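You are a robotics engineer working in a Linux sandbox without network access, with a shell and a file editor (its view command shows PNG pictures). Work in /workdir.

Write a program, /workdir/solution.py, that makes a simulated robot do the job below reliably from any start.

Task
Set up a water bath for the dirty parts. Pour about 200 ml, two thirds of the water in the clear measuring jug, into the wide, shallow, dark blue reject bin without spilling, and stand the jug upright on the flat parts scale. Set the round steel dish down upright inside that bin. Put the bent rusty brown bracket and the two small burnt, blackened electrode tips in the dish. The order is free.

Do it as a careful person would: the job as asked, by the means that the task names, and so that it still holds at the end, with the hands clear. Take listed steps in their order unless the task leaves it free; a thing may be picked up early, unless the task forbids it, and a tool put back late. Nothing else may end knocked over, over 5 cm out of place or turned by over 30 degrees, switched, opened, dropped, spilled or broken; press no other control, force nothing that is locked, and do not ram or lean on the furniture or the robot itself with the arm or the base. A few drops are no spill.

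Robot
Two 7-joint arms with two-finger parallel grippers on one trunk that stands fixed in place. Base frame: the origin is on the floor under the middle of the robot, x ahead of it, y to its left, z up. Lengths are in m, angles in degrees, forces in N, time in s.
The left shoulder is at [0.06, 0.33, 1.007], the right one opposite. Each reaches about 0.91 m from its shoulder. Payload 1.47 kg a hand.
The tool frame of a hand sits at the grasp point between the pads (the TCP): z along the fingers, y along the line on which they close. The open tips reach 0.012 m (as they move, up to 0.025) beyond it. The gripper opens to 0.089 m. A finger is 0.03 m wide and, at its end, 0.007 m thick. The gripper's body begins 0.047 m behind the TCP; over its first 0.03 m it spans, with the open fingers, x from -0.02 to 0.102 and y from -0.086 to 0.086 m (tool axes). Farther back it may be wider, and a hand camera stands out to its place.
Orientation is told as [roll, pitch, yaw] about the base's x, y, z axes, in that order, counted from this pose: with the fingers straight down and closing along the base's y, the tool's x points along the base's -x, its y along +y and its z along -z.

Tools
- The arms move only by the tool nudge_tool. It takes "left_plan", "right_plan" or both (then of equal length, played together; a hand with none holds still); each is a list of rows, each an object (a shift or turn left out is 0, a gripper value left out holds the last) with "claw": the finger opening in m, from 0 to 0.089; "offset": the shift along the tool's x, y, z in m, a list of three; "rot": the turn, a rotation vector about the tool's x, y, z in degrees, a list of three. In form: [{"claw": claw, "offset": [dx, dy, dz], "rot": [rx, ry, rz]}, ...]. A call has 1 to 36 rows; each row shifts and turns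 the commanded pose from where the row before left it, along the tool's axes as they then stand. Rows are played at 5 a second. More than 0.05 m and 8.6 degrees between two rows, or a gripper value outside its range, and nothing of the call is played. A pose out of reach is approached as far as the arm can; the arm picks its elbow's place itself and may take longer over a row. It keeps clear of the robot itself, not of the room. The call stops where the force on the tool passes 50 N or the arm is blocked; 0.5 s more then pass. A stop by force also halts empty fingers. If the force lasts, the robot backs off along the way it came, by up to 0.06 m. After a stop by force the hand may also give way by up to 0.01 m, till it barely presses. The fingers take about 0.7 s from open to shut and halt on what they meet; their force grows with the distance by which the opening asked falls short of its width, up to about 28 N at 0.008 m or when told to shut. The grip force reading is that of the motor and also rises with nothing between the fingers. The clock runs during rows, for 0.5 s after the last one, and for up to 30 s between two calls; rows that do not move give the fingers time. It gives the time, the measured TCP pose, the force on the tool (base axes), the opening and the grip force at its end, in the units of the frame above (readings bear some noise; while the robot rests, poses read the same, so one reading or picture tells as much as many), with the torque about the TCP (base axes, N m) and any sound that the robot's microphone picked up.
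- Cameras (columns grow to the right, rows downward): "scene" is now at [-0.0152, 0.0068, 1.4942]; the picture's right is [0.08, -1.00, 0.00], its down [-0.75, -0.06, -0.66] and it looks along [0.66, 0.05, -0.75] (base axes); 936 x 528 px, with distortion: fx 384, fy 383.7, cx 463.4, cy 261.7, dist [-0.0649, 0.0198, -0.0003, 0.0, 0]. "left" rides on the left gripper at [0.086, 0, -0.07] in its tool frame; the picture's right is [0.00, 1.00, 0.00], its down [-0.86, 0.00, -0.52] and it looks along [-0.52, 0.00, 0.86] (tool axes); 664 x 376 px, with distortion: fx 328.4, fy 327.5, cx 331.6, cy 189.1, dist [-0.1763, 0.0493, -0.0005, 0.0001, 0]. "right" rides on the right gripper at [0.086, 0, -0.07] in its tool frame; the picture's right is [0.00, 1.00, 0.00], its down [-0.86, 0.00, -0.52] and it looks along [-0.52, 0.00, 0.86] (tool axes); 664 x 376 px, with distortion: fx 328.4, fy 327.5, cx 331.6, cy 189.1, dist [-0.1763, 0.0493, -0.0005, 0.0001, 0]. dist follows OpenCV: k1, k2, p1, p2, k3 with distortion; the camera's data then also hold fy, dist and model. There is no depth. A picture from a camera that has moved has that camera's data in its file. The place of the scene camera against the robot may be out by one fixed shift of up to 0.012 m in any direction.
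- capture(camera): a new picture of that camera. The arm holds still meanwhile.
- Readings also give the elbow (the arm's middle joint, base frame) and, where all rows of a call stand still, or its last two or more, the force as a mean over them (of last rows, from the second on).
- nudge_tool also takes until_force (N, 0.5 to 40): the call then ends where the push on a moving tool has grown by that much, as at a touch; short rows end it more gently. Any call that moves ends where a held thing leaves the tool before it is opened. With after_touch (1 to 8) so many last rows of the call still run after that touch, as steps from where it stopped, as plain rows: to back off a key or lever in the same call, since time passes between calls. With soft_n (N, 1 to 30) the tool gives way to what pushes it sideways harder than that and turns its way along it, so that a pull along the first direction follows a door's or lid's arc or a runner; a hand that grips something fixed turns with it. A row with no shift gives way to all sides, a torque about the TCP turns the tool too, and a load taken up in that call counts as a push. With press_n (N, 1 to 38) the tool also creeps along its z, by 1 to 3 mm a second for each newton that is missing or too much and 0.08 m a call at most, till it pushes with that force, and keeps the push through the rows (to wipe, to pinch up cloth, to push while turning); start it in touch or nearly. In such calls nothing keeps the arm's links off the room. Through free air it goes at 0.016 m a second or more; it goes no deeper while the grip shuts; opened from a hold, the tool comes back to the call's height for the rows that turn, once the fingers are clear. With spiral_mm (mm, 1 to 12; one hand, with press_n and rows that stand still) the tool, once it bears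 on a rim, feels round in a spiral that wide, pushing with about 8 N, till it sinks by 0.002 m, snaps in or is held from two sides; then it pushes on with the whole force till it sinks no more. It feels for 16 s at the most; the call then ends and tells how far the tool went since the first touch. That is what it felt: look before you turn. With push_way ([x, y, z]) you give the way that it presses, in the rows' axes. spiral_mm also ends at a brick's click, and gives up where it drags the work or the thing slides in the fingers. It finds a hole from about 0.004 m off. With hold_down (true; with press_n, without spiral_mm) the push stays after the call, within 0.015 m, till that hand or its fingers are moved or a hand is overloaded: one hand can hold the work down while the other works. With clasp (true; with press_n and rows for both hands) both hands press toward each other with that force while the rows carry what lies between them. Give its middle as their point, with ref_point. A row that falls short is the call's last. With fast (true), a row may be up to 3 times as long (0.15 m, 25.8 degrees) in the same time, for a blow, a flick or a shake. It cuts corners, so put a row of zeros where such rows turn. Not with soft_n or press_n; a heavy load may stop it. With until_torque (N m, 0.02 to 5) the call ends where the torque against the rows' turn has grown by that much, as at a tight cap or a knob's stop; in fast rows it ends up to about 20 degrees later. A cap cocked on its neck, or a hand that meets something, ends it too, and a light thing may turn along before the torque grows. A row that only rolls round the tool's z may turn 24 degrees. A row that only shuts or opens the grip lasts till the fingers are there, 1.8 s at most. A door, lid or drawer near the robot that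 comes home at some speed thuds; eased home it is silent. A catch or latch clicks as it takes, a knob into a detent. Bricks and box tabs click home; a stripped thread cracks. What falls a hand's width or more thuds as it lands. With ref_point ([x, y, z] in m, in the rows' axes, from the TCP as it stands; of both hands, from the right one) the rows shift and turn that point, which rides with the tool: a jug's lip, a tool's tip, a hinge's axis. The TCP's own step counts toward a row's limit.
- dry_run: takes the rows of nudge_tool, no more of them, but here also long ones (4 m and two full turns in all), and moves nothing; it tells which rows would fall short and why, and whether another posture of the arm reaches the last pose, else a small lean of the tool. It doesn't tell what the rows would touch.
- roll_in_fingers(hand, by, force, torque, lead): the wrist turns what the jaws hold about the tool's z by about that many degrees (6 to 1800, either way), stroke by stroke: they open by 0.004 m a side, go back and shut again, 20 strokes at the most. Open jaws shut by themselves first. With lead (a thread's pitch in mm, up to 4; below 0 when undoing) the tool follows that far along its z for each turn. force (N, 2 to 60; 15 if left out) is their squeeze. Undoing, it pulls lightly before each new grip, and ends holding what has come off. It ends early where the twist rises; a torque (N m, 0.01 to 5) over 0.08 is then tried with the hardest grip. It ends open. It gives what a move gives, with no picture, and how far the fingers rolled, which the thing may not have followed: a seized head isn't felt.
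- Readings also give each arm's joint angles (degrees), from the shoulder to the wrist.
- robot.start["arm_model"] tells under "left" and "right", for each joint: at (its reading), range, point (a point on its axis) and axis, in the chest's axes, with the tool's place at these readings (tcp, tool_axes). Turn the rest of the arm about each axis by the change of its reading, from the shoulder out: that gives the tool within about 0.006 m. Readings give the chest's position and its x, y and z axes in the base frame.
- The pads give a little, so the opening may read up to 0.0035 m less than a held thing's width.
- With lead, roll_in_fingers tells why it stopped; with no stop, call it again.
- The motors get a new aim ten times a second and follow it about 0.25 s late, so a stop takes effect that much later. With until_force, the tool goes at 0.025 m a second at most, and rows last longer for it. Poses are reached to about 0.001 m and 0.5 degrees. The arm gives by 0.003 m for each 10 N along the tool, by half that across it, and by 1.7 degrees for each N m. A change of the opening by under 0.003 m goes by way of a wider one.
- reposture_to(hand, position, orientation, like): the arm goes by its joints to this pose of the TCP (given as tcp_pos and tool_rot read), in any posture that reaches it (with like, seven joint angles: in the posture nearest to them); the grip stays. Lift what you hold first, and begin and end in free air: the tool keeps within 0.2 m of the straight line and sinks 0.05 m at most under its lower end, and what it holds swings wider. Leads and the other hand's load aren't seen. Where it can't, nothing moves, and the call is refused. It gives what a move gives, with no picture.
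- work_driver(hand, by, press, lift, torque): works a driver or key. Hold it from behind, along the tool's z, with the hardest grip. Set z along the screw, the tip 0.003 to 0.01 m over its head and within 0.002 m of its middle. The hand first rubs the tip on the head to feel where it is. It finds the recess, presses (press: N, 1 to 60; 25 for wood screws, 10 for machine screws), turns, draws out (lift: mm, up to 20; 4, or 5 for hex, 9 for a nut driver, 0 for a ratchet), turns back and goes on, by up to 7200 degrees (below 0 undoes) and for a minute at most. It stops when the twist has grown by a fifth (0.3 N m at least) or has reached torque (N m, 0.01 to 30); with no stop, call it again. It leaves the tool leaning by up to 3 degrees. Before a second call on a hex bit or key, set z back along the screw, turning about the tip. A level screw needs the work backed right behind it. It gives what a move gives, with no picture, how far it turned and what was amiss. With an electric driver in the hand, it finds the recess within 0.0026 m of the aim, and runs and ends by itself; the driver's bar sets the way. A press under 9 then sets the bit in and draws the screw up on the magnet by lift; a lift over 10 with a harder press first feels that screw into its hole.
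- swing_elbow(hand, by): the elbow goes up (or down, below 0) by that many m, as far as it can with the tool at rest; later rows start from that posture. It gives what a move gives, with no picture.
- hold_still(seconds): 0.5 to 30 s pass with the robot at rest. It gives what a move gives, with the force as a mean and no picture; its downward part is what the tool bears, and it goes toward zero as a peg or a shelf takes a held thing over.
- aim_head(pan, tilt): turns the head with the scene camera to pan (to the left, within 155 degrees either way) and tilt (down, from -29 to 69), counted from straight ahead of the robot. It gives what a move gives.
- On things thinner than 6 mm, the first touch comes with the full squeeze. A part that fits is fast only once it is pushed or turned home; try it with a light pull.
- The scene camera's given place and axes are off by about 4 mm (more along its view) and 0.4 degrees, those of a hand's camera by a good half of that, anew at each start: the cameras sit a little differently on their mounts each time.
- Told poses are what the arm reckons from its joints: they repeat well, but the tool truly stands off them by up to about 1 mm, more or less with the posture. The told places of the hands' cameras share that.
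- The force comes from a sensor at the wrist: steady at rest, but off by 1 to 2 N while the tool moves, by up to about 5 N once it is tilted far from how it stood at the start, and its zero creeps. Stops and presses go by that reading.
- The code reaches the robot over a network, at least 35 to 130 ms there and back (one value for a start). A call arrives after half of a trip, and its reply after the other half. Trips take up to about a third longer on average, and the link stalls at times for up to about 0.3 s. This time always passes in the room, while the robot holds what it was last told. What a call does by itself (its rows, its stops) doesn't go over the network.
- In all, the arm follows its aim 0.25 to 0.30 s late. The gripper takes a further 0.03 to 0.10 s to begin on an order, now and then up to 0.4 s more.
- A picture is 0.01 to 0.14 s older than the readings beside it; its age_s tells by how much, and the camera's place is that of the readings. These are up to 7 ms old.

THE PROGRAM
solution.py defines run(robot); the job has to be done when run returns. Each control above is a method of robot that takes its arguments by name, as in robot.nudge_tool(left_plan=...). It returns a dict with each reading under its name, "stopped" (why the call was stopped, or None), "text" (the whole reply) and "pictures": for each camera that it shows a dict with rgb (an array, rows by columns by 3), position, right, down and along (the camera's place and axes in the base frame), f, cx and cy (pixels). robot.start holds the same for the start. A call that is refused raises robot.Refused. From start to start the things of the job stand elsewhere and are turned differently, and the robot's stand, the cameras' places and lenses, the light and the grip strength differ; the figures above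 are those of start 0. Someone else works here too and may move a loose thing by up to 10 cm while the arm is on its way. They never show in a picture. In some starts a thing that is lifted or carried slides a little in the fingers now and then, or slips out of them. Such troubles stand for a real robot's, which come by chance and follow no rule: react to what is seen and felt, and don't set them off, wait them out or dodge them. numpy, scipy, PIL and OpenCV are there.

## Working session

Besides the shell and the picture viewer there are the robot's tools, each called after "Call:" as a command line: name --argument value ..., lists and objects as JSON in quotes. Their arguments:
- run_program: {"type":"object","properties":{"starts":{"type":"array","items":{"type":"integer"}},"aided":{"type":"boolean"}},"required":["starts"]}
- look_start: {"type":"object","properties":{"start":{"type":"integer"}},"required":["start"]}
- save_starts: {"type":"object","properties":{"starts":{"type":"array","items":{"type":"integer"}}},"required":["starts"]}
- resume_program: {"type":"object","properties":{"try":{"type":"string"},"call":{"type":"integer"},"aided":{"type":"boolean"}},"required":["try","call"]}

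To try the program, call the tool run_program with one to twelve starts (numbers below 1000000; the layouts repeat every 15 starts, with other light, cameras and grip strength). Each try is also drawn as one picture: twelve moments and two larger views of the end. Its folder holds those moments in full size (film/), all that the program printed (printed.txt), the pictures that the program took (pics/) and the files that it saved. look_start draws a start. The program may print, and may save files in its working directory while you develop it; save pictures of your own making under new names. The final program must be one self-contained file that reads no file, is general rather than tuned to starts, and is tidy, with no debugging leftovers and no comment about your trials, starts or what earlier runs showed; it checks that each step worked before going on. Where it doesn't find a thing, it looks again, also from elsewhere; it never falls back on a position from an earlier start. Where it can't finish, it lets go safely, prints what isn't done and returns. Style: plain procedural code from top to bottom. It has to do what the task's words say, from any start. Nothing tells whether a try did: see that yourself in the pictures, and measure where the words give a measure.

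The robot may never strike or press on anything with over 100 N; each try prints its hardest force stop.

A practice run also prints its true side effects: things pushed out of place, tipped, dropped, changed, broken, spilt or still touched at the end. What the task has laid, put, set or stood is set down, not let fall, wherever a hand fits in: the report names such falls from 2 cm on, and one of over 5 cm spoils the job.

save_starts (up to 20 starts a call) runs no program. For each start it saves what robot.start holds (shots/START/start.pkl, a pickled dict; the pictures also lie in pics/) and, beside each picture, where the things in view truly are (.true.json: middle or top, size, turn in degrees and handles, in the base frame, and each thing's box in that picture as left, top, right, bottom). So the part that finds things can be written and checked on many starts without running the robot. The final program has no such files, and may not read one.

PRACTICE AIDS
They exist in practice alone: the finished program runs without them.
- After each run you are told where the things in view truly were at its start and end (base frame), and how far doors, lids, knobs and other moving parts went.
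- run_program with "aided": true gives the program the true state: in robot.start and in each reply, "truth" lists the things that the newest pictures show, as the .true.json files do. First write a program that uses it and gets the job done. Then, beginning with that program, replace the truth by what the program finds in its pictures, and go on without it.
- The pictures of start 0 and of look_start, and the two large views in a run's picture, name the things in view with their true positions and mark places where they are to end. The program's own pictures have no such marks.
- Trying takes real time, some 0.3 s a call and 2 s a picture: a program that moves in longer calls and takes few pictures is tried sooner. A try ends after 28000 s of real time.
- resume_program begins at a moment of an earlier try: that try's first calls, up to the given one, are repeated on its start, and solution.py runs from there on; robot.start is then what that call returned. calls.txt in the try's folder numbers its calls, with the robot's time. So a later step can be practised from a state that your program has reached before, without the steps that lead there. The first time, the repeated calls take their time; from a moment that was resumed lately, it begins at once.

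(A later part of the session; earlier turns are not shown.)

```bash
cd /workdir; cat dev/p1_arm.py
```

```text
# ---------------------------------------------------------------- the arms

def tool_pose(bot, hand):
    pose = shift(*bot.now[hand + "_tcp_pos"])
    pose[:3, :3] = Rotation.from_euler("xyz", bot.now[hand + "_tool_rot"], degrees=True).as_matrix()
    return pose @ turn("y", 180)


def joints(bot, hand):
    return np.array(bot.now[hand + "_joint angles"], float)


def finger_gap(bot, hand):
    return bot.now[hand + "_finger_gap"]


def arm_of(start, hand):
    arm = SimpleNamespace(**{name: np.array(value, float) for name, value in start["arm_model"][hand].items()})
    arm.point += start["chest position"]
    arm.tcp += start["chest position"]
    arm.shoulder = arm.point[0]
    return arm


def forward(arm, angles):
    """The tool's pose, the joints' places and the joints' axes at these joint angles."""
    rotation, offset = np.eye(3), np.zeros(3)
    points, axes = np.empty((7, 3)), np.empty((7, 3))
    for k, change in enumerate(np.radians(angles - arm.at)):
        points[k], axes[k] = rotation @ arm.point[k] + offset, rotation @ arm.axis[k]
        rotation = rotation @ cv2.Rodrigues(arm.axis[k] * change)[0]
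        offset = points[k] - rotation @ arm.point[k]
    pose = shift(*(rotation @ arm.tcp + offset))
    pose[:3, :3] = rotation @ arm.tool_axes.T
    return pose, points, axes


def plain_posture(arm, pose):
    """A first guess at the joint angles for a pose: elbow up and the arm in an upright plane."""
    angles = np.array([arm.axis[0, 2] * bearing(apply(pose, [0, 0, -0.25]) - arm.shoulder), 0, 0, 90, 0, 90, 0])
    guess, _, axes = forward(arm, angles)
    rest = guess[:3, :3].T @ pose[:3, :3]
    roll = bearing([rest[0, 0] + rest[1, 1], rest[1, 0] - rest[0, 1]])
    angles[6] = np.clip(roll * np.sign(axes[6] @ guess[:3, 2]), -165, 165)
    return angles


def inverse(arm, pose, angles=None):
    """Joint angles near the given ones that reach the pose, or None."""
    angles = plain_posture(arm, pose) if angles is None else angles
    for _ in range(25):
        now, points, axes = forward(arm, angles)
        error = np.r_[pose[:3, 3] - now[:3, 3], 0.3 * cv2.Rodrigues(pose[:3, :3] @ now[:3, :3].T)[0].ravel()]
        if np.linalg.norm(error) < 0.001:
            return angles
        jacobian = np.vstack([np.cross(axes, now[:3, 3] - points).T, 0.3 * axes.T])
        step = np.degrees(jacobian.T @ np.linalg.solve(jacobian @ jacobian.T + 3e-4 * np.eye(6), error))
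        angles = np.clip(angles + step * min(1, 25 / np.abs(step).max()), arm.range[:, 0] + 3, arm.range[:, 1] - 3)
        angles[3] = max(angles[3], 28)
    return None


def strain(arm, angles):
    """Grows as the arm nears a joint's limit, full stretch, a full fold or a straight wrist."""
    margin = np.minimum(angles - arm.range[:, 0], arm.range[:, 1] - angles)
    excess = np.r_[(30 - margin) / 20, (58 - angles[3]) / 16, (angles[3] - 145) / 12, (25 - angles[5]) / 25,
                   (np.abs(angles[[2, 4]]) - (45, 100)) / 40]
    return float(np.sum(np.maximum(excess, 0) ** 2))


def stretch(arm, pose):
    """A quick measure of how far the arm has to stretch for a pose; it is 4 at its full length."""
    to_shoulder = arm.shoulder - apply(pose, [0, 0, -0.247])
    along = to_shoulder @ pose[:3, 2]
    across = np.sqrt(to_shoulder @ to_shoulder - along ** 2)
    return (max(0, np.hypot(along, across - 0.076) - 0.6) / 0.024) ** 2


def follow(bot, hand, poses, angles=None):
    """Runs through poses in thought. Gives the last joint angles and the worst strain on the way."""
    arm, worst = bot.arms[hand], 0.0
    for pose in poses:
        angles = inverse(arm, pose, angles)
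        if angles is None:
            return None, np.inf
        points = forward(arm, angles)[1]
        forearm = np.r_[np.linspace(points[3], points[4], 6), points[6:]]
        worst = max(worst, strain(arm, angles) + max(0, 0.085 - clearance(bot.things, forearm)) * 150)
    return angles, worst


def move(bot, hand, poses, speed=0.2, spin=40, gap=None, touch=None):
    """Takes the tool through the poses. Gives False if a touch or anything else stopped it."""
    now, rows = tool_pose(bot, hand), []
    for pose in poses:
        way, rotation = pose[:3, 3] - now[:3, 3], turn_between(now, pose)
        count = int(5 * max(np.linalg.norm(way) / speed, np.linalg.norm(rotation) / spin)) + 1
        for k in range(count):
            axes = now[:3, :3] @ cv2.Rodrigues(np.radians(rotation) * k / count)[0]
            rows.append({"offset": (axes.T @ way / count).tolist(), "rot": (rotation / count).tolist()})
        now = pose
    if gap is not None:
        rows[0]["claw"] = gap
    guard = {"until_force": touch} if touch else {}
    for first in range(0, len(rows), 36):
        bot.now = bot.robot.nudge_tool(**{hand + "_plan": rows[first:first + 36]}, **guard)
        if bot.now["stopped"]:
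            return False
    return True


def move_freely(bot, hand, poses, **options):
    """A move that has to arrive without meeting anything."""
    if not move(bot, hand, poses, **options):
        raise Trouble(f"the {hand} hand was stopped on its way ({bot.now['stopped']})")
    now = tool_pose(bot, hand)
    if np.linalg.norm(now[:3, 3] - poses[-1][:3, 3]) > 0.012 or np.linalg.norm(turn_between(now, poses[-1])) > 5:
        raise Trouble(f"the {hand} hand fell short of its aim")


def set_fingers(bot, hand, gap):
    bot.now = bot.robot.nudge_tool(**{hand + "_plan": [{"claw": gap}]})


def lifted(bot, hand, pose, height):
    """The pose raised straight up at first, then also drawn in so that it stays within reach."""
    out = pose[:2, 3] - bot.arms[hand].shoulder[:2]
    distance = np.linalg.norm(out)
    pull = max(0, height - 0.07) * np.clip((distance - 0.5) * 4, 0, 0.8)
    return shift(*(-out / distance * pull), height) @ pose


def rise(bot, hand):
    now = tool_pose(bot, hand)
    height = TRAVEL_HEIGHT - now[2, 3]
    if height > 0.03:
        move(bot, hand, [lifted(bot, hand, now, min(0.06, height / 2)), lifted(bot, hand, now, height)])


def swing(bot, hand, pose, angles, halvings=2):
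    """Takes the arm by its joints to a pose in free air; a way that is refused is gone in halves."""
    orientation = Rotation.from_matrix((pose @ turn("y", 180))[:3, :3]).as_euler("xyz", degrees=True)
    try:
        bot.now = bot.robot.reposture_to(hand=hand, position=pose[:3, 3].tolist(),
                                         orientation=orientation.tolist(), like=angles.tolist())
    except bot.robot.Refused as refusal:
        middle = (joints(bot, hand) + angles) / 2
        halfway = forward(bot.arms[hand], middle)[0]
        if not halvings or halfway[2, 3] < TRAVEL_HEIGHT - 0.06:
            raise Trouble(f"the {hand} arm finds no way ({refusal})")
        print("halving", np.round(joints(bot, hand)), np.round(angles))  #DBG
        swing(bot, hand, halfway, middle, halvings - 1)
        swing(bot, hand, pose, angles, halvings - 1)


def travel(bot, hand, pose, gap=None):
    """Takes the empty hand to a pose from above, with the arm in its plain posture."""
    rise(bot, hand)
    height = max(0, TRAVEL_HEIGHT - pose[2, 3])
    top = lifted(bot, hand, pose, height)
    angles = inverse(bot.arms[hand], top)
    if angles is None:
        raise Trouble(f"the {hand} arm does not reach there")
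    swing(bot, hand, top, angles)
    move_freely(bot, hand, [lifted(bot, hand, pose, min(0.06, height / 2)), pose], speed=0.15, gap=gap)


def park(bot, hand, side=95):
    """Folds the arm away to its own side, out of the head camera's view of the bench."""
    shoulder = bot.arms[hand].shoulder
    facing = side * np.sign(shoulder[1])
    pose = standing((*(shoulder[:2] + 0.3 * heading(facing)), facing), 0.4) @ pointing(0)
    if np.linalg.norm(tool_pose(bot, hand)[:3, 3] - pose[:3, 3]) > 0.03:
        travel(bot, hand, pose, OPEN)


def take_hand(bot, *places):
    """Picks the hand that is nearest to all these places and parks the other one."""
    near, far = sorted(HANDS, key=lambda hand: max(apart(place, bot.arms[hand].shoulder) for place in places))
    park(bot, far)
    return near


# ---------------------------------------------------------------- room for the hand

def finger_reach(gap):
    """How far the finger tips stand out beyond the TCP at this opening."""
    return np.sqrt(0.055 ** 2 - ((gap - 0.018) / 2) ** 2) - 0.0296


def hand_points(gap):
    """Points of the fingers, the gripper's body and its camera, in the tool frame."""
    tip, half = finger_reach(gap), gap / 2
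    finger = np.vstack([block((-0.015, 0.015), (half, half + 0.007), (tip - 0.012, tip), 0.0075),
                        block((-0.015, 0.015), (half, half + 0.012), (tip - 0.04, tip - 0.019), 0.012),
                        block((-0.015, 0.015), (half, half + 0.022), (tip - 0.058, tip - 0.046), 0.015),
                        block((-0.015, 0.015), (half + 0.02, half + 0.042), (tip - 0.1, tip - 0.072), 0.015)])
    return np.vstack([finger, finger * (1, -1, 1),
                      block((-0.02, 0.02), (-0.04, 0.04), (-0.05, -0.05), 0.014),
                      block((-0.038, 0.038), (-0.05, 0.05), (-0.13, -0.08), 0.025),
                      block((0.066, 0.102), (-0.018, 0.018), (-0.085, -0.05), 0.018)])


def part_points(kind):
    length, width, height = PART_SIZE[kind]
    if kind == "tip":
        return np.vstack([ring(width / 2, z, 8) for z in (0, height)])
    return np.vstack([block((-length / 2, length / 2), (-width / 2, width / 2), (0, 0), 0.011),
                      block((-BRACKET_HAT / 2, BRACKET_HAT / 2), (-width / 2, width / 2), (height, height), 0.011)])


def jug_points():
    return np.vstack([ring(JUG_FOOT + (JUG_RIM - JUG_FOOT) * share, JUG_HEIGHT * share, 24)
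                      for share in np.linspace(0, 1, 9)]
                     + [block((JUG_HANDLE, JUG_HANDLE + 0.006), (-0.011, 0.011), (0.03, 0.135), 0.015),
                        [(-JUG_LIP, 0, JUG_HEIGHT)]])


def clearance(things, points, but=()):
    """The least distance from the points to the known things; below zero inside one of them."""
    least = 1.0
    for name, thing in things.items():
        if name in but:
            continue
        x, y, z = apply(np.linalg.inv(standing(thing.place, thing.height)), points).T
        if thing.kind == "bin":
            side = np.abs(np.maximum(np.abs(x) - BIN_BASE[0], np.abs(y) - BIN_BASE[1]) - 0.008) - 0.008
            distance = np.maximum(side, z - BIN_HEIGHT)
        elif thing.kind == "dish":
            wall = DISH_FOOT + (DISH_RIM - DISH_FOOT) * np.minimum(z / DISH_HEIGHT, 1)
            distance = np.maximum(np.abs(np.hypot(x, y) - wall) - 0.001, z - DISH_HEIGHT)
        elif thing.kind == "jug":
            handle = np.maximum(np.abs(x - 0.075) - 0.028, np.abs(y) - 0.012)
            distance = np.maximum(np.minimum(np.hypot(x, y) - JUG_RIM, handle), z - JUG_HEIGHT)
        elif thing.kind == "scale":
            distance = np.max([np.abs(x) - SCALE_HALF[0], np.abs(y) - SCALE_HALF[1], z - SCALE_HEIGHT], 0)
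        elif thing.kind == "tip":
            distance = np.maximum(np.hypot(x, y) - PART_SIZE["tip"][0] / 2, z - PART_SIZE["tip"][2])
        else:
            length, width, height = PART_SIZE["bracket"]
            top = np.where(np.abs(x) < BRACKET_HAT / 2 + 0.003, height, 0.007)
            distance = np.max([np.abs(x) - length / 2, np.abs(y) - width / 2, z - top], 0)
        least = min(least, distance.min())
    return least


def crowding(room, wanted):
    """The cost of having less room than wanted; it is 3 where no room is left."""
    return 3 * max(0, 1 - room / wanted) ** 2


def cheapest(options, finish, most=60):
    """Picks from options (cost, ...) the one that is cheapest once finish has added its dearer costs."""
    best = None
    for option in sorted(options, key=lambda option: option[0])[:most]:
        if best is not None and option[0] >= best[0] - 0.05:
            break
        extra, result = finish(*option[1:])
        if option[0] + extra < (best[0] if best else 20):
            best = (option[0] + extra, result)
    return best or (np.inf, None)
```

```bash
cd /workdir; cat dev/p2_stub.py dev/p3_job.py
```

```text
# ---------------------------------------------------------------- stub perception
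import json
NAMES = {"bin": "blue reject bin", "jug": "measuring jug", "dish": "steel parts dish", "bracket": "bent rusty bracket",
         "tip": "burnt electrode tip", "scale": "parts scale pan"}
LOG = []
def true_places(truth, kind):
    out = []
    for t in truth:
        if t["name"] == NAMES[kind]:
            c, yaw = np.array(t.get("centre", t.get("top"))), t["yaw"]
            if kind == "jug": c[:2] -= 0.016 * heading(yaw)
            if kind == "bin": yaw += 90
            if kind == "scale": yaw -= 90; c[:2] += 0.018 * heading(yaw)
            out.append((np.r_[c[:2], yaw], t.get("foot_top_z", [0.9])[0] - 0.9, t.get("tilt", 0)))
    return out

def look(bot, camera, tag=""):
    r = bot.robot.capture(camera=camera)
    LOG.append(dict(camera=camera, tag=tag, truth=r.get("truth"), now={k: v for k, v in bot.now.items() if k.startswith(HANDS) or k == "clock"}))
    json.dump(LOG, open("log.json", "w"))
    return r

def survey(bot):
    views = []
    for pan in (-20, 20, 55):
        bot.now = bot.robot.aim_head(pan=pan, tilt=42)
        views.append(look(bot, "scene", "survey"))
    for v in views:
        for kind in NAMES:
            for place, h, _ in true_places(v["truth"], kind):
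                if not any(t.kind == kind and apart(t.place, place) < 0.02 for t in bot.things.values()):
                    name = kind if kind != "tip" else ("first tip" if "first tip" not in bot.things else "second tip")
                    bot.things[name] = SimpleNamespace(kind=kind, place=place, height=0.0)
    print(sorted(bot.things))

def refind(bot, name, views, radius=0.12):
    thing = bot.things[name]
    others = [t.place for n, t in bot.things.items() if n != name and t.kind == thing.kind]
    c = [p for v in views[-1:] for p in true_places(v["truth"], thing.kind) if all(apart(p[0], o) > 0.01 for o in others)]
    c = [p for p in c if apart(p[0], thing.place) < radius]
    if not c:
        print("not seen", name); return False
    p = min(c, key=lambda p: apart(p[0], thing.place))
    if apart(p[0], thing.place) > 0.008: print("MOVED", name, thing.place, p[0])
    thing.place = p[0]
    return True

def clutter(bot, points):
    return 0.0

def report(bot, hand, name, tag):
    t = bot.now.get("truth", [])
    T = tool_pose(bot, hand)
    kind = "tip" if "tip" in name else name
    c = [x for x in t if x["name"] == NAMES[kind]]
    s = ""
    if c:
        x = min(c, key=lambda x: np.linalg.norm(np.array(x["centre"]) - T[:3, 3]))
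        s = f"at {x['centre']} yaw {x['yaw']} tilt {x['tilt']} inhand {np.round(apply(np.linalg.inv(T), x['centre']), 3)}"
    print(f"  {bot.now['clock']:.0f}s {name} {tag}: F {bot.now[hand + '_ft_force']} T {bot.now[hand + '_wrist_torque']} gap {finger_gap(bot, hand)} {s} q {np.round(joints(bot, hand)).astype(int).tolist()}")


# ---------------------------------------------------------------- looking closely

def view_from(bot, hand, place, height, distance, slant=10, side=0):
    """Takes a picture of a point from this far, slanting from the upright and to one side if it can."""
    arm = bot.arms[hand]
    outward = bearing(np.asarray(place[:2]) - arm.shoulder[:2])
    options = []
    for tilt, share in product(range(slant - 20, slant + 31, 5), (1, 0.5, 0)):
        camera = standing((*place[:2], outward + side * share), height) @ pointing(tilt) @ shift(z=-distance)
        pose = camera @ turn("y", 31) @ shift(-0.086, 0, 0.07)
        room = clearance(bot.things, apply(pose, hand_points(OPEN)))
        options.append((abs(tilt - slant) / 20 + (1 - share) * abs(side) / 30 + stretch(arm, pose)
                        + crowding(room, 0.04), pose))
    _, pose = cheapest(options, lambda pose: (follow(bot, hand, [pose])[1], pose))
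    if pose is None:
        raise Trouble(f"the {hand} camera cannot get a view there")
    travel(bot, hand, pose, OPEN)
    return look(bot, hand, "view")


# ---------------------------------------------------------------- the water

def rim_grip(radius, height, slope, around, side, lean):
    """The tool's pose, in a vessel's frame, for pinching its wall."""
    return turn("z", around) @ shift(radius, 0, height) @ turn("y", slope) @ turn("z", 90 * side) @ pointing(lean)


def tipped(x, y, yaw, tilt):
    """The jug's pose with its lip over (x, y), tipped so far, and all of it just above the bin's rim."""
    sag = JUG_HEIGHT * np.cos(np.radians(tilt)) - (JUG_LIP - JUG_FOOT) * np.sin(np.radians(tilt))
    return standing((x, y, yaw), BIN_HEIGHT + 0.018 + max(0, sag)) @ turn("y", -tilt) @ shift(JUG_LIP, 0, -JUG_HEIGHT)


def lip_state(pose):
    return np.r_[apply(pose, [-JUG_LIP, 0, JUG_HEIGHT])[:2], bearing(pose[:3, 0]), 0]


def jug_path(start, goal, grip, fine=1):
    """Tool poses that take the jug from one (x, y, yaw, tilt) of its lip to another."""
    count = int(fine * np.max(np.abs(goal - start) / (0.1, 0.1, 25, 15))) + 1
    return [tipped(*state) @ grip for state in np.linspace(start, goal, count + 1)[1:]]


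def plan_pour(bot, hand, start, grip, angles):
    """Picks the lip's place over the bin and the way the jug faces. Gives the cost and (lip, angles)."""
    bin_pose, fingers = standing(bot.things["bin"].place), hand_points(0.01)
    options = []
    for yaw, along in product(start[2] + np.arange(-220, 221, 20), (-0.07, -0.035, 0, 0.035, 0.07)):
        lip = np.r_[apply(bin_pose, [along, 0, 0])[:2] + 0.012 * heading(yaw), yaw, READY_TILT]
        reach = max(stretch(bot.arms[hand], tipped(*lip[:3], tilt) @ grip) for tilt in (READY_TILT, FULL_TILT))
        options.append((abs(yaw - start[2]) / 300 + 60 * along ** 2 + reach, lip))

    def finish(lip):
        pouring = jug_path(lip, np.r_[lip[:3], FULL_TILT], grip)
        room = clearance(bot.things, apply(pouring[-1], fingers), but=["jug"])
        if room < 0.012:
            return np.inf, None
        ready, carrying = follow(bot, hand, jug_path(start, lip, grip), angles)
        return max(carrying, follow(bot, hand, pouring, ready)[1] if ready is not None else 0), (lip, ready)

    return cheapest(options, finish, 25)


def plan_stand(bot, hand, lip, grip, angles):
    """Picks the way the jug faces on the scale. Gives the cost and the tool's poses to just above it."""
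    middle = apply(standing(bot.things["scale"].place), [SCALE_PAN, 0, 0])
    options = []
    for yaw in lip[2] + np.arange(-220, 221, 20):
        down = standing((*middle[:2], yaw), SCALE_HEIGHT) @ grip
        above = lifted(bot, hand, down, BIN_HEIGHT)
        goal = np.r_[lip_state(above @ np.linalg.inv(grip))[:2], yaw, 0]
        reach = max(stretch(bot.arms[hand], pose) for pose in (above, down))
        options.append((abs(yaw - lip[2]) / 300 + reach, goal, lifted(bot, hand, down, 0.05)))

    def finish(goal, hover):
        path = jug_path(lip, goal, grip) + [hover]
        return follow(bot, hand, path, angles)[1], jug_path(lip, goal, grip, 3) + [hover]

    return cheapest(options, finish, 10)


def plan_jug_grip(bot, hand):
    """Picks a pinch on the jug's rim from which the arm can both pour and reach the scale."""
    jug, fingers = standing(bot.things["jug"].place), hand_points(RIM_OPENING)
    options = []
    for around, side, lean in product((-90, -70, -50, 50, 70, 90), (-1, 1), (-15, 0, 15, 30)):
        grip = rim_grip(JUG_RIM - 0.003, JUG_HEIGHT - (0.026 if lean < 20 else 0.02), 4, around, side, lean)
        room = clearance(bot.things, apply(jug @ grip, fingers), but=["jug"])
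        reach = stretch(bot.arms[hand], lifted(bot, hand, jug @ grip, 0.06))
        options.append((reach + crowding(room, 0.02) + abs(lean) / 100 + 0.5 * (side * around > 0), grip))

    def finish(grip):
        poses = [lifted(bot, hand, jug @ grip, height) for height in (0.13, 0.06, 0, 0.06, BIN_HEIGHT + 0.018)]
        angles, lifting = follow(bot, hand, poses)
        if angles is None:
            return np.inf, None
        pouring, plan = plan_pour(bot, hand, lip_state(poses[-1] @ np.linalg.inv(grip)), grip, angles)
        if plan is None:
            return np.inf, None
        return lifting + pouring + plan_stand(bot, hand, plan[0], grip, plan[1])[0], grip

    return cheapest(options, finish, 24)


RIM_OPENING = 0.036
READY_TILT, FULL_TILT = 40, 78


def weigh(bot, hand):
    bot.robot.hold_still(seconds=1)
    bot.now = bot.robot.hold_still(seconds=2)
    return -bot.now[hand + "_ft_force"][2]


def pour_water(bot):
    things = bot.things
    hand = take_hand(bot, *(things[name].place for name in ("jug", "bin", "scale")))
    refind(bot, "scale", [view_from(bot, hand, things["scale"].place, 0.02, 0.33)])
    refind(bot, "bin", [view_from(bot, hand, things["bin"].place, 0.08, 0.33)])
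    refind(bot, "jug", [view_from(bot, hand, things["jug"].place, 0.07, 0.28, 30, side) for side in (35, -35)])
    cost, grip = plan_jug_grip(bot, hand)
    print("jug grip", hand, round(cost, 2), np.round(grip[:3, 3], 3), np.round(grip[:3, 2], 2), np.round(grip[:3, 0], 2))
    for _ in range(3):
        before = things["jug"].place
        travel(bot, hand, lifted(bot, hand, standing(before) @ grip, 0.07), RIM_OPENING)
        refind(bot, "jug", [look(bot, hand, "jug hover")])
        if apart(before, things["jug"].place) < 0.012:
            break
        cost, grip = plan_jug_grip(bot, hand)
    pose = standing(things["jug"].place) @ grip
    move_freely(bot, hand, [shift(z=0.065) @ pose])
    print("down", move(bot, hand, [pose], speed=0.025, touch=4))
    look(bot, hand, "jug at")
    set_fingers(bot, hand, 0.0)
    report(bot, hand, "jug", "shut")
    look(bot, hand, "jug shut")
    jug = things.pop("jug")
    move_freely(bot, hand, [shift(z=0.015) @ pose], speed=0.03)
    high = lifted(bot, hand, pose, BIN_HEIGHT + 0.018)
    move_freely(bot, hand, [lifted(bot, hand, pose, 0.07), high], speed=0.08)
    look(bot, hand, "jug high")
    report(bot, hand, "jug", "high")
    refind(bot, "bin", [look(bot, "scene", "bin check")])
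    start = lip_state(high @ np.linalg.inv(grip))
    cost, (lip, _) = plan_pour(bot, hand, start, grip, joints(bot, hand))
    print("pour", round(cost, 2), np.round(start, 2), np.round(lip, 2))
    move_freely(bot, hand, jug_path(start, lip, grip, 3), speed=0.12, spin=30)
    look(bot, hand, "jug ready")
    full = weigh(bot, hand)
    report(bot, hand, "jug", "ready")
    for tilt in (73.5,):
        steep = np.r_[lip[:3], 55]
        move_freely(bot, hand, jug_path(lip, steep, grip, 3), spin=15)
        move_freely(bot, hand, jug_path(steep, np.r_[lip[:3], tilt], grip, 3), spin=4)
        bot.now = bot.robot.hold_still(seconds=4)
        look(bot, hand, "jug pouring")
        report(bot, hand, "jug", "tilt %d" % tilt)
        move_freely(bot, hand, jug_path(np.r_[lip[:3], tilt], lip, grip, 3), spin=15)
        print("poured", tilt, round((full - weigh(bot, hand)) / 0.00981))
    report(bot, hand, "jug", "back")
    cost, path = plan_stand(bot, hand, lip, grip, joints(bot, hand))
    print("stand", round(cost, 2))
    move_freely(bot, hand, path, speed=0.12, spin=30)
    look(bot, hand, "jug over scale")
    look(bot, "scene", "jug over scale")
    report(bot, hand, "jug", "over scale")
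    print("touched", not move(bot, hand, [shift(z=-0.06) @ path[-1]], speed=0.02, touch=3))
    report(bot, hand, "jug", "down")
    jug.place, jug.height = np.r_[(tool_pose(bot, hand) @ np.linalg.inv(grip))[:2, 3], bearing((tool_pose(bot, hand) @ np.linalg.inv(grip))[:3, 0])], SCALE_HEIGHT
    set_fingers(bot, hand, RIM_OPENING)
    move_freely(bot, hand, [shift(z=0.07) @ tool_pose(bot, hand)], speed=0.06)
    things["jug"] = jug
    view_from(bot, hand, jug.place, 0.07, 0.3, 10)
    report(bot, hand, "jug", "end")


# ---------------------------------------------------------------- the parts

def plan_part_grip(bot, hand, name):
    """Picks how to take a part. Gives the cost and (pose, opening, width, lean)."""
    part, arm = bot.things[name], bot.arms[hand]
    outward = bearing(part.place[:2] - arm.shoulder[:2])
    if part.kind == "tip":
        ways = [(outward + yaw, PART_SIZE["tip"][0], 0.003, 0) for yaw in range(-120, 121, 15)]
    else:
        ways = [(part.place[2] + yaw, PART_SIZE["bracket"][1], 0.003, 0) for yaw in (0, 180)]
        ways += [(part.place[2] + yaw, BRACKET_HAT, 0.009, 0.6) for yaw in (-90, 90)]
    options = []
    for (yaw, width, floor, dislike), lean, spare in product(ways, (0, 10, 20, 30, 40, 45, 50, 55), (0.028, 0.014)):
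        sin, cos, tip = np.sin(np.radians(lean)), np.cos(np.radians(lean)), finger_reach(width)
        ahead = (tip - 0.008) * sin - 0.01 * sin * cos
        pose = standing((*part.place[:2], yaw)) @ shift(-ahead, 0, floor + tip * cos + 0.015 * sin) @ pointing(lean)
        points = apply(pose, hand_points(width + spare))
        cost = (dislike + (lean / 45) ** 2 + (wrap(yaw - outward) / 150) ** 2 + 0.5 * (spare < 0.02)
                + stretch(arm, lifted(bot, hand, pose, 0.04))
                + crowding(clearance(bot.things, points, but=[name]), 0.012) + clutter(bot, points))
        options.append((cost, pose, width + spare, width, lean))

    def finish(pose, *rest):
        return follow(bot, hand, [lifted(bot, hand, pose, height) for height in (0.22, 0.06, 0)])[1], (pose, *rest)

    return cheapest(options, finish)


def carry_path(bot, hand, goal, points, yaw, but=()):
    """Tool poses that lift what is held, take it across as low as is safe and end above the goal."""
    start = tool_pose(bot, hand)
    for height in (0.065, 0.095, 0.125, 0.15):
        first, last = lifted(bot, hand, start, height), lifted(bot, hand, goal, height)
        lean = turn_between(turn("z", yaw) @ first, last)
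        count = int(max(abs(yaw) / 20, np.linalg.norm(last[:3, 3] - first[:3, 3]) / 0.04)) + 1
        path = [lifted(bot, hand, start, 0.05)]
        for share in np.linspace(0, 1, count + 1):
            pose = turn("z", yaw * share) @ first
            pose[:3, :3] = pose[:3, :3] @ cv2.Rodrigues(np.radians(lean) * share)[0]
            pose[:3, 3] = first[:3, 3] + share * (last[:3, 3] - first[:3, 3])
            path.append(pose)
        if min(clearance(bot.things, apply(pose, points), but) for pose in path[1:]) > 0.017:
            break
    return path + [lifted(bot, hand, goal, 0.06)]


def plan_lay(bot, hand, kind, held, width, lean):
    """Picks a free spot in the dish. Gives the cost and (the tool's pose there, the path to above it)."""
    dish, arm, now = bot.things["dish"], bot.arms[hand], tool_pose(bot, hand)
    load = apply(held, part_points(kind))
    points = np.vstack([load, hand_points(width + 0.008)])
    middle, facing = load.mean(0), bearing(now[:3, 0])
    spots = [(0, 0, 0)] if kind == "bracket" else np.vstack([ring(0.038, 0, 24), ring(0.02, 0, 6)])
    options = []
    for spot, yaw, less in product(spots, range(-180, 181, 15), (0, 10, 20)):
        if less > lean:
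            continue
        pose = turn("z", facing + yaw) @ pointing(lean - less)
        x, y, _ = spot - apply(pose, middle)
        pose = shift(dish.place[0] + x, dish.place[1] + y,
                     BENCH + dish.height + DISH_FLOOR - apply(pose, points)[:, 2].min()) @ pose
        room = clearance(bot.things, apply(pose, points))
        options.append((crowding(room, 0.01) + (less / 20) ** 2 + abs(yaw) / 400 + stretch(arm, pose), pose, yaw))

    def finish(pose, yaw):
        path = carry_path(bot, hand, pose, points, yaw)
        return follow(bot, hand, path + [pose], joints(bot, hand))[1], (pose, path)

    return cheapest(options, finish)


def lay_part(bot, name):
    things = bot.things
    part = things[name]
    hand = take_hand(bot, part.place, things["dish"].place)
    refind(bot, name, [view_from(bot, hand, part.place, 0.01, 0.28, 25)])
    for _ in range(3):
        before = part.place
        cost, (pose, opening, width, lean) = plan_part_grip(bot, hand, name)
        print(name, "grip", round(cost, 2), "facing", round(bearing(pose[:3, 0])), lean, opening)
        travel(bot, hand, lifted(bot, hand, pose, 0.06), opening)
        refind(bot, name, [look(bot, hand, "part hover")])
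        if apart(before, part.place) < 0.012:
            break
    pose = shift(*(part.place - before)[:2]) @ pose
    move_freely(bot, hand, [shift(z=0.04) @ pose])
    print("down", move(bot, hand, [pose], speed=0.025, touch=4))
    set_fingers(bot, hand, 0.0)
    look(bot, hand, "part shut")
    report(bot, hand, name, "shut")
    held = np.linalg.inv(tool_pose(bot, hand)) @ standing(part.place)
    del things[name]
    cost, (goal, path) = plan_lay(bot, hand, part.kind, held, width, lean)
    print(name, "lay", round(cost, 2), "facing", round(bearing(goal[:3, 0])), np.round(goal[:3, 2], 2))
    move_freely(bot, hand, path, speed=0.15)
    before = things["dish"].place
    refind(bot, "dish", [look(bot, hand, "part over dish")])
    report(bot, hand, name, "over dish")
    goal = shift(*(things["dish"].place - before)[:2]) @ goal
    move_freely(bot, hand, [shift(z=0.05) @ goal])
    print("touched", not move(bot, hand, [shift(z=-0.003) @ goal], speed=0.025, touch=3), np.round(tool_pose(bot, hand)[:3, 3] - goal[:3, 3], 4))
    report(bot, hand, name, "down")
    there = tool_pose(bot, hand) @ held
    set_fingers(bot, hand, width + 0.008)
    move_freely(bot, hand, [shift(z=0.06) @ tool_pose(bot, hand)], speed=0.06)
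    part.place, part.height = np.r_[there[:2, 3], bearing(there[:3, 0])], DISH_FLOOR
    things[name] = part
    refind(bot, name, [look(bot, hand, "part laid")])
    report(bot, hand, name, "laid")


# ---------------------------------------------------------------- the dish

DISH_OPENING = 0.03


def plan_dish_down(bot, hand, start, grip, angles):
    """Picks the dish's place in the bin. Gives the cost and (the tool's pose there, the path to above it)."""
    bin_pose, fingers, arm = standing(bot.things["bin"].place), hand_points(DISH_OPENING), bot.arms[hand]
    facing = bearing(start[:3, 0])
    first = lifted(bot, hand, start @ grip, BIN_HEIGHT + 0.025)
    options = []
    for along, yaw in product((-0.05, -0.025, 0, 0.025, 0.05), range(-200, 201, 10)):
        pose = standing((*apply(bin_pose, [along, 0, 0])[:2], facing + yaw), BIN_FLOOR) @ grip
        room = clearance({"bin": bot.things["bin"]}, apply(pose, fingers))
        options.append((crowding(room, 0.02) + 100 * along ** 2 + abs(yaw) / 400
                        + stretch(arm, shift(z=BIN_HEIGHT + 0.02) @ pose), pose, yaw))

    def finish(pose, yaw):
        dish = first @ np.linalg.inv(grip)
        above = shift(z=BIN_HEIGHT + 0.02) @ pose @ np.linalg.inv(grip)
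        path = [lifted(bot, hand, start @ grip, 0.06), first] + [step @ grip for step in swept(dish, above[:3, 3], yaw)]
        return follow(bot, hand, path + [pose], angles)[1], (pose, path)

    return cheapest(options, finish, 12)


def plan_dish_grip(bot, hand):
    """Picks a pinch on the dish's rim with which the hand also fits into the bin."""
    dish, fingers = standing(bot.things["dish"].place), hand_points(DISH_OPENING)
    options = []
    for around, side, lean in product(range(0, 360, 15), (-1, 1), (0, 15, 30)):
        grip = rim_grip(DISH_RIM - 0.003, DISH_HEIGHT - (0.004 if lean < 20 else 0), 20, around, side, lean)
        points = apply(dish @ grip, fingers)
        options.append((crowding(clearance(bot.things, points, but=["dish"]), 0.012) + lean / 60 + clutter(bot, points)
                        + stretch(bot.arms[hand], lifted(bot, hand, dish @ grip, BIN_HEIGHT + 0.025)), grip))

    def finish(grip):
        angles, taking = follow(bot, hand, [lifted(bot, hand, dish @ grip, height) for height in (0.22, 0.06, 0)])
        if angles is None:
            return np.inf, None
        return taking + plan_dish_down(bot, hand, dish, grip, angles)[0], grip

    return cheapest(options, finish, 40)


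def place_dish(bot):
    things = bot.things
    dish = things["dish"]
    hand = take_hand(bot, dish.place, things["bin"].place)
    refind(bot, "bin", [view_from(bot, hand, things["bin"].place, 0.08, 0.33)])
    refind(bot, "dish", [view_from(bot, hand, dish.place, 0.03, 0.28, 5)])
    for _ in range(3):
        before = dish.place
        cost, grip = plan_dish_grip(bot, hand)
        print("dish grip", round(cost, 2), np.round((standing(before) @ grip)[:3, 2], 2), np.round((standing(before) @ grip)[:3, 0], 2))
        travel(bot, hand, lifted(bot, hand, standing(before) @ grip, 0.06), DISH_OPENING)
        refind(bot, "dish", [look(bot, hand, "dish hover")])
        dish.place[2] = before[2]
        if apart(before, dish.place) < 0.012:
            break
    pose = standing(dish.place) @ grip
    move_freely(bot, hand, [pose @ shift(z=-0.04)])
    print("down", move(bot, hand, [pose], speed=0.025, touch=4))
    set_fingers(bot, hand, 0.0)
    look(bot, hand, "dish shut")
    report(bot, hand, "dish", "shut")
    for name in [name for name, thing in things.items() if thing.kind in ("dish", "tip", "bracket")]:
        del things[name]
    cost, (goal, path) = plan_dish_down(bot, hand, standing(dish.place), grip, joints(bot, hand))
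    print("dish down", round(cost, 2), "room", clearance(things, apply(goal, hand_points(DISH_OPENING))))
    move_freely(bot, hand, [shift(z=0.015) @ pose], speed=0.03)
    report(bot, hand, "dish", "lifted")
    move_freely(bot, hand, path, speed=0.12, spin=30)
    before = things["bin"].place
    look(bot, "scene", "dish over bin")
    refind(bot, "bin", [look(bot, hand, "dish over bin")])
    report(bot, hand, "dish", "over bin")
    print("touched", not move(bot, hand, [shift(z=-0.006) @ goal], speed=0.025, touch=3), np.round(tool_pose(bot, hand)[:3, 3] - goal[:3, 3], 4))
    report(bot, hand, "dish", "down")
    set_fingers(bot, hand, 0.022)
    back = tool_pose(bot, hand) @ shift(z=-0.032)
    move_freely(bot, hand, [back, shift(z=0.07) @ back], speed=0.06)
    view_from(bot, hand, (goal @ np.linalg.inv(grip))[:3, 3], 0.03, 0.3, 25)
    report(bot, hand, "dish", "end")


def run(robot):
    bot = SimpleNamespace(robot=robot, now=robot.start, things={}, views=[],
                          arms={hand: arm_of(robot.start, hand) for hand in HANDS})
    for hand in HANDS:
        park(bot, hand)
    survey(bot)
    middle = bot.things["bin"].place
    bot.now = robot.aim_head(pan=bearing(middle) - 10, tilt=42)
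    import traceback
    for step, args in [(pour_water, ()), (lay_part, ("bracket",)), (lay_part, ("first tip",)), (lay_part, ("second tip",)), (place_dish, ())]:
        try:
            step(bot, *args)
        except Exception:
            print(traceback.format_exc()[-600:])
    for hand in HANDS:
        park(bot, hand)
    look(bot, "scene", "end")
```

```bash
cd /workdir; for r in 15 16; do echo == $r; cut -c1-230 runs/010_start$r/printed.txt; done; grep -H -E "poured|MOVED" runs/010_*/printed.txt; cat dev/tagpics.py dev/mont.py dev/vis.py
```

```text
== 15
['bin', 'bracket', 'dish', 'first tip', 'jug', 'scale', 'second tip']
jug grip right 0.07 [0.019 0.054 0.119] [-0.02 -0.07 -1.  ] [ 0.94 -0.34 -0.  ]
down True
  44s jug shut: F [-0.2, -0.5, -0.2] T [0.02, -0.01, 0.04] gap 0.0055 at [0.669, -0.28, 0.972] yaw 46.0 tilt 0 inhand [0.014 0.047 0.051] q [10, 20, 0, 83, -4, 76, -15]
  48s jug high: F [-0.2, 0.0, -4.7] T [0.2, 0.1, 0.0] gap 0.0055 at [0.655, -0.282, 1.086] yaw 44.0 tilt 1 inhand [0.016 0.047 0.056] q [10, 21, 0, 62, -4, 96, -16]
pour 0.07 [ 0.59 -0.35 46.    0.  ] [ 6.6e-01 -4.0e-02  6.6e+01  4.0e+01]
  57s jug ready: F [-0.5, -0.2, -4.8] T [0.01, 0.2, -0.03] gap 0.0055 at [0.71, 0.067, 1.111] yaw 63.0 tilt 40 inhand [0.015 0.047 0.056] q [18, 23, 15, 72, 16, 52, -21]
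  69s jug tilt 73: F [-0.9, -0.1, -3.4] T [-0.07, 0.18, -0.11] gap 0.0055 at [0.703, 0.052, 1.094] yaw 52.0 tilt 68 inhand [0.009 0.048 0.057] q [-3, 12, 32, 104, 90, 30, -89]
poured 73.5 163
  77s jug back: F [-0.7, -0.1, -3.2] T [0.0, 0.12, -0.05] gap 0.0055 at [0.709, 0.065, 1.107] yaw 60.0 tilt 34 inhand [0.009 0.048 0.057] q [17, 23, 16, 72, 16, 53, -21]
stand 0.0
  84s jug over scale: F [-0.1, 0.0, -3.3] T [0.13, 0.12, 0.01] gap 0.0055 at [0.642, -0.49, 1.034] yaw 61.0 tilt 6 inhand [0.01  0.049 0.057] q [-11, 13, -2, 82, -2, 82, -59]
touched True
  88s jug down: F [0.1, 0.0, -2.0] T [0.06, -0.01, -0.01] gap 0.0055 at [0.646, -0.489, 0.994] yaw 61.0 tilt 6 inhand [0.011 0.049 0.057] q [-11, 12, -2, 90, -2, 75, -58]
  95s jug end: F [-0.8, 0.0, -0.2] T [-0.01, -0.1, 0.03] gap 0.0888 at [0.642, -0.493, 0.99] yaw 56.0 tilt 0 inhand [-0.058 -0.006  0.17 ] q [-16, -17, 0, 122, 0, 34, 0]
bracket grip 0.0 facing 8 0 0.072
MOVED bracket [0.569 0.41  8.   ] [0.567 0.355 2.   ]
bracket grip 0.0 facing 2 0 0.072
MOVED bracket [0.567 0.355 2.   ] [ 0.566  0.313 -2.   ]
bracket grip 0.0 facing -2 0 0.072
down True
  123s bracket shut: F [-0.2, -0.5, 0.4] T [0.08, -0.04, 0.0] gap 0.0437 at [0.566, 0.311, 0.911] yaw -2.0 tilt 0 inhand [0.001 0.001 0.015] q [-1, 9, 3, 113, -1, 58, 0]
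Traceback (most recent call last):
  File "solution.py", line 815, in run
    step(bot, *args)
    ~~~~^^^^^^^^^^^^
  File "solution.py", line 699, in lay_part
    cost, (goal, path) = plan_lay(bot, hand, part.kind, held, width, lean)
          ^^^^^^^^^^^^
TypeError: cannot unpack non-iterable NoneType object

first tip grip 0.2 facing 10 10 0.046
down True
  139s first tip shut: F [-0.1, -0.2, 0.4] T [0.03, 0.01, 0.01] gap 0.0175 at [0.747, 0.445, 0.909] yaw 48.0 tilt 0 inhand [-0.003  0.001  0.021] q [-9, 40, -1, 68, 0, 61, 0]
first tip lay 0.0 facing 10 [ 0.17  0.03 -0.98]
  143s first tip over dish: F [-0.2, -0.3, 0.0] T [0.04, -0.02, 0.0] gap 0.0175 at [0.738, 0.319, 0.983] yaw 49.0 tilt 4 inhand [-0.003  0.001  0.022] q [1, 34, 0, 66, -2, 70, 12]
touched True [ 0.0005 -0.0002  0.0029]
  147s first tip down: F [0.1, -0.2, 0.6] T [0.02, 0.0, 0.0] gap 0.0175 at [0.739, 0.319, 0.926] yaw 49.0 tilt 3 inhand [-0.003  0.001  0.021] q [1, 35, 0, 74, -2, 61, 12]
MOVED first tip [ 0.73961707  0.32007823 47.68335463] [  0.727   0.312 136.   ]
  149s first tip laid: F [0.2, -0.2, -0.1] T [0.03, 0.03, 0.01] gap 0.0257 at [0.727, 0.312, 0.923] yaw 136.0 tilt 88 inhand [-0.027  0.006  0.08 ] q [1, 35, 0, 65, -2, 70, 12]
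second tip grip 0.05 facing 15 10 0.046
down True
  165s second tip shut: F [0.1, 0.0, 0.5] T [-0.01, 0.02, 0.0] gap 0.0175 at [0.724, 0.505, 0.909] yaw -166.0 tilt 0 inhand [-0.003  0.001  0.022] q [-14, 37, 0, 74, 0, 59, 0]
second tip lay 0.14 facing 15 [ 0.17  0.04 -0.98]
Traceback (most recent call last):
  File "solution.py", line 815, in run
    step(bot, *args)
    ~~~~^^^^^^^^^^^^
  File "solution.py", line 701, in lay_part
    move_freely(bot, hand, path, speed=0.15)
    ~~~~~~~~~~~^^^^^^^^^^^^^^^^^^^^^^^^^^^^^
  File "solution.py", line 220, in move_freely
    raise Trouble(f"the {hand} hand was stopped on its way ({bot.now['stopped']})")
<run_path>.Trouble: the left hand was stopped on its way (stopped in row 12 (left hand): the held thing left the tool; the commanded pose is now the measured one)

dish grip 1.78 [ 0.33  0.1  -0.94] [ 0.29 -0.96 -0.  ]
down True
  188s dish shut: F [0.2, 0.4, 0.6] T [0.0, 0.05, 0.01] gap 0.006 at [0.749, 0.303, 0.921] yaw -134.0 tilt 0 inhand [ 0.001 -0.06   0.04 ] q [7, 19, -1, 104, -12, 39, -58]
dish down 1.78 room 0.0072514186159277905
  190s dish lifted: F [0.4, -0.2, -4.1] T [-0.11, 0.36, 0.01] gap 0.006 at [0.748, 0.301, 0.935] yaw -134.0 tilt 1 inhand [ 0.001 -0.06   0.04 ] q [7, 18, 0, 103, -11, 42, -59]
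  194s dish over bin: F [0.2, 0.2, -3.7] T [0.01, 0.37, -0.02] gap 0.0055 at [0.683, -0.052, 1.04] yaw -161.0 tilt 2 inhand [ 0.002 -0.06   0.044] q [25, 23, 14, 78, -16, 62, -60]
touched True [-0.0003 -0.0003  0.0039]
  200s dish down: F [0.3, -0.3, -2.6] T [0.08, 0.31, -0.01] gap 0.0053 at [0.684, -0.052, 0.926] yaw -161.0 tilt 2 inhand [ 0.002 -0.06   0.044] q [24, 26, 13, 92, -19, 45, -56]
  208s dish end: F [0.2, 0.1, 0.7] T [0.03, 0.09, -0.02] gap 0.0888 at [0.683, -0.052, 0.925] yaw -161.0 tilt 0 inhand [-0.071  0.003  0.191] q [21, 3, 10, 111, -2, 20, 1]
== 16
['bin', 'bracket', 'dish', 'jug', 'scale']
jug grip left 0.55 [ 0.037 -0.044  0.125] [ 0.34  0.37 -0.86] [0.69 0.53 0.5 ]
down True
  47s jug shut: F [0.4, 0.1, 0.1] T [-0.03, 0.1, 0.0] gap 0.0076 at [0.679, 0.273, 0.973] yaw -123.0 tilt 1 inhand [-0.016 -0.043  0.054] q [-6, 14, 0, 95, 32, 69, -100]
  51s jug high: F [0.2, 0.0, -4.4] T [-0.02, 0.24, -0.02] gap 0.0076 at [0.665, 0.276, 1.092] yaw -123.0 tilt 1 inhand [-0.017 -0.042  0.054] q [-8, 11, 0, 80, 30, 85, -92]
pour 0.06 [   0.71    0.35 -122.      0.  ] [   0.42    0.48 -122.     40.  ]
  59s jug ready: F [-0.2, -0.3, -4.2] T [0.25, 0.08, 0.01] gap 0.0076 at [0.358, 0.39, 1.115] yaw -126.0 tilt 39 inhand [-0.019 -0.041  0.056] q [-29, -3, -22, 101, 40, 133, -110]
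  71s jug tilt 73: F [-0.3, -0.5, -2.4] T [0.21, 0.02, 0.02] gap 0.0076 at [0.368, 0.402, 1.102] yaw -133.0 tilt 72 inhand [-0.019 -0.042  0.057] q [-34, 22, -23, 97, 53, 151, -105]
poured 73.5 204
  79s jug back: F [-0.5, -0.2, -2.2] T [0.16, 0.03, 0.05] gap 0.0076 at [0.357, 0.389, 1.114] yaw -126.0 tilt 39 inhand [-0.019 -0.041  0.056] q [-29, -3, -21, 102, 40, 133, -110]
stand 0.19
  86s jug over scale: F [-0.3, -0.4, -2.3] T [-0.03, 0.1, 0.03] gap 0.0076 at [0.786, 0.107, 1.039] yaw -86.0 tilt 1 inhand [-0.018 -0.044  0.056] q [7, 31, 16, 67, 1, 54, -25]
touched True
  90s jug down: F [0.1, 0.3, -1.3] T [-0.13, 0.06, -0.02] gap 0.0076 at [0.786, 0.108, 0.991] yaw -86.0 tilt 1 inhand [-0.018 -0.043  0.056] q [7, 31, 16, 74, 1, 46, -25]
  96s jug end: F [0.4, -0.1, -0.2] T [0.01, 0.02, 0.0] gap 0.0889 at [0.786, 0.108, 0.99] yaw -84.0 tilt 0 inhand [-0.051  0.014  0.176] q [15, 12, 1, 89, 0, 38, 0]
bracket grip 0.65 facing 80 10 0.076
down True
  112s bracket shut: F [-0.1, -0.1, 0.0] T [0.02, -0.01, -0.01] gap 0.0479 at [0.265, 0.967, 0.911] yaw -10.0 tilt 0 inhand [-0.003 -0.001  0.023] q [-70, 33, -2, 79, 0, 58, 8]
bracket lay 0.02 facing 80 [ 0.03  0.17 -0.98]
Traceback (most recent call last):
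  File "solution.py", line 815, in run
    step(bot, *args)
    ~~~~^^^^^^^^^^^^
  File "solution.py", line 701, in lay_part
    move_freely(bot, hand, path, speed=0.15)
    ~~~~~~~~~~~^^^^^^^^^^^^^^^^^^^^^^^^^^^^^
  File "solution.py", line 220, in move_freely
    raise Trouble(f"the {hand} hand was stopped on its way ({bot.now['stopped']})")
<run_path>.Trouble: the left hand was stopped on its way (stopped in row 8 (left hand): the held thing left the tool; the commanded pose is now the measured one)

Traceback (most recent call last):
  File "solution.py", line 815, in run
    step(bot, *args)
    ~~~~^^^^^^^^^^^^
  File "solution.py", line 680, in lay_part
    part = things[name]
           ~~~~~~^^^^^^
KeyError: 'first tip'

Traceback (most recent call last):
  File "solution.py", line 815, in run
    step(bot, *args)
    ~~~~^^^^^^^^^^^^
  File "solution.py", line 680, in lay_part
    part = things[name]
           ~~~~~~^^^^^^
KeyError: 'second tip'

dish grip 1.18 [-0.17 -0.3  -0.94] [-0.87  0.5  -0.  ]
down True
  134s dish shut: F [-0.4, -2.4, 1.0] T [0.01, 0.14, 0.07] gap 0.0061 at [0.223, 0.668, 0.921] yaw 134.0 tilt 0 inhand [-0.    -0.061  0.039] q [-59, 13, -5, 104, 0, 83, 87]
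dish down 1.18 room 0.010572976667485287
  135s dish lifted: F [-0.1, -0.1, -3.2] T [0.19, -0.11, 0.0] gap 0.0061 at [0.224, 0.669, 0.936] yaw 134.0 tilt 1 inhand [-0.    -0.061  0.04 ] q [-59, 12, -5, 102, 0, 85, 86]
  139s dish over bin: F [0.2, 0.0, -2.8] T [0.17, -0.1, -0.01] gap 0.0053 at [0.416, 0.472, 1.043] yaw 121.0 tilt 2 inhand [-0.    -0.06   0.043] q [-37, 10, 8, 87, 6, 102, 111]
touched True [0.0002 0.     0.0026]
  145s dish down: F [0.2, 0.0, -3.2] T [0.13, -0.08, -0.01] gap 0.0053 at [0.416, 0.473, 0.926] yaw 120.0 tilt 1 inhand [ 0.    -0.06   0.042] q [-40, 12, 11, 104, 5, 83, 110]
  154s dish end: F [-0.2, -0.1, -0.6] T [0.03, -0.06, 0.0] gap 0.0889 at [0.416, 0.473, 0.925] yaw 120.0 tilt 0 inhand [-0.071 -0.     0.192] q [-21, -58, 0, 149, -1, 53, 1]
runs/010_start15/printed.txt:poured 73.5 163
runs/010_start15/printed.txt:MOVED bracket [0.569 0.41  8.   ] [0.567 0.355 2.   ]
runs/010_start15/printed.txt:MOVED bracket [0.567 0.355 2.   ] [ 0.566  0.313 -2.   ]
runs/010_start15/printed.txt:MOVED first tip [ 0.73961707  0.32007823 47.68335463] [  0.727   0.312 136.   ]
runs/010_start16/printed.txt:poured 73.5 204
runs/010_start17/printed.txt:poured 73.5 214
runs/010_start19/printed.txt:poured 73.5 183
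runs/010_start20/printed.txt:poured 73.5 194
runs/010_start21/printed.txt:poured 73.5 204
runs/010_start21/printed.txt:MOVED second tip [0.65364084 0.40927066 6.15384079] [  0.643   0.407 -28.   ]
import json,glob,sys,os
def tagged(run):
    log=json.load(open(run+'/log.json'))
    fs=sorted([f for f in glob.glob(run+'/pics/*.png') if not os.path.basename(f).startswith('000_')], key=lambda f:int(os.path.basename(f).split('_')[0]))
    assert len(fs)==len(log),(len(fs),len(log))
    return list(zip(fs,log))
if __name__=='__main__':
    for f,l in tagged(sys.argv[1]):
        if any(l['tag'].startswith(t) for t in sys.argv[2:]): print(f)
import sys
from PIL import Image
def mont(files,out,cols=2,scale=1.0):
    ims=[Image.open(f).convert('RGB') for f in files]
    w=int(max(i.width for i in ims)*scale);h=int(max(i.height for i in ims)*scale)
    W=Image.new('RGB',(w*cols,h*((len(ims)+cols-1)//cols)))
    for k,i in enumerate(ims):
        W.paste(i.resize((int(i.width*scale),int(i.height*scale)),Image.BICUBIC),((k%cols)*w,(k//cols)*h))
    W.save(out)
if __name__=='__main__':
    mont(sys.argv[4:],sys.argv[1],int(sys.argv[2]),float(sys.argv[3]))
import numpy as np, cv2, json
from PIL import Image
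def load(f):
    p=json.load(open(f.replace('.png','.json')))
    for k in ['position','right','down','along','dist']: p[k]=np.array(p[k],float)
    p['rgb']=np.array(Image.open(f).convert('RGB'))
    return p
def project(pic, P):
    d=np.asarray(P,float)-pic['position']
    z=d@pic['along']; x=d@pic['right']/z; y=d@pic['down']/z
    k1,k2,p1,p2,k3=pic['dist']; r=x*x+y*y; g=1+r*(k1+r*(k2+r*k3))
    return np.stack([pic['cx']+pic['f']*(x*g+2*p1*x*y+p2*(r+2*x*x)), pic['cy']+pic['fy']*(y*g+p1*(r+2*y*y)+2*p2*x*y)],-1)
def planeview(pic,o,u,v,ur,vr,res):
    U,V=np.meshgrid(np.arange(ur[0],ur[1],res),np.arange(vr[1],vr[0],-res))
    px=project(pic,o+U[...,None]*u+V[...,None]*v).astype(np.float32)
    return cv2.remap(pic['rgb'],px[...,0],px[...,1],cv2.INTER_CUBIC)
```

```bash
cd /workdir; python3 dev/mont.py m.png 2 1.0 $(python3 dev/tagpics.py runs/010_start15 survey | head -2) $(python3 dev/tagpics.py runs/010_start16 survey | tail -2)
```

```text
(no output)
```

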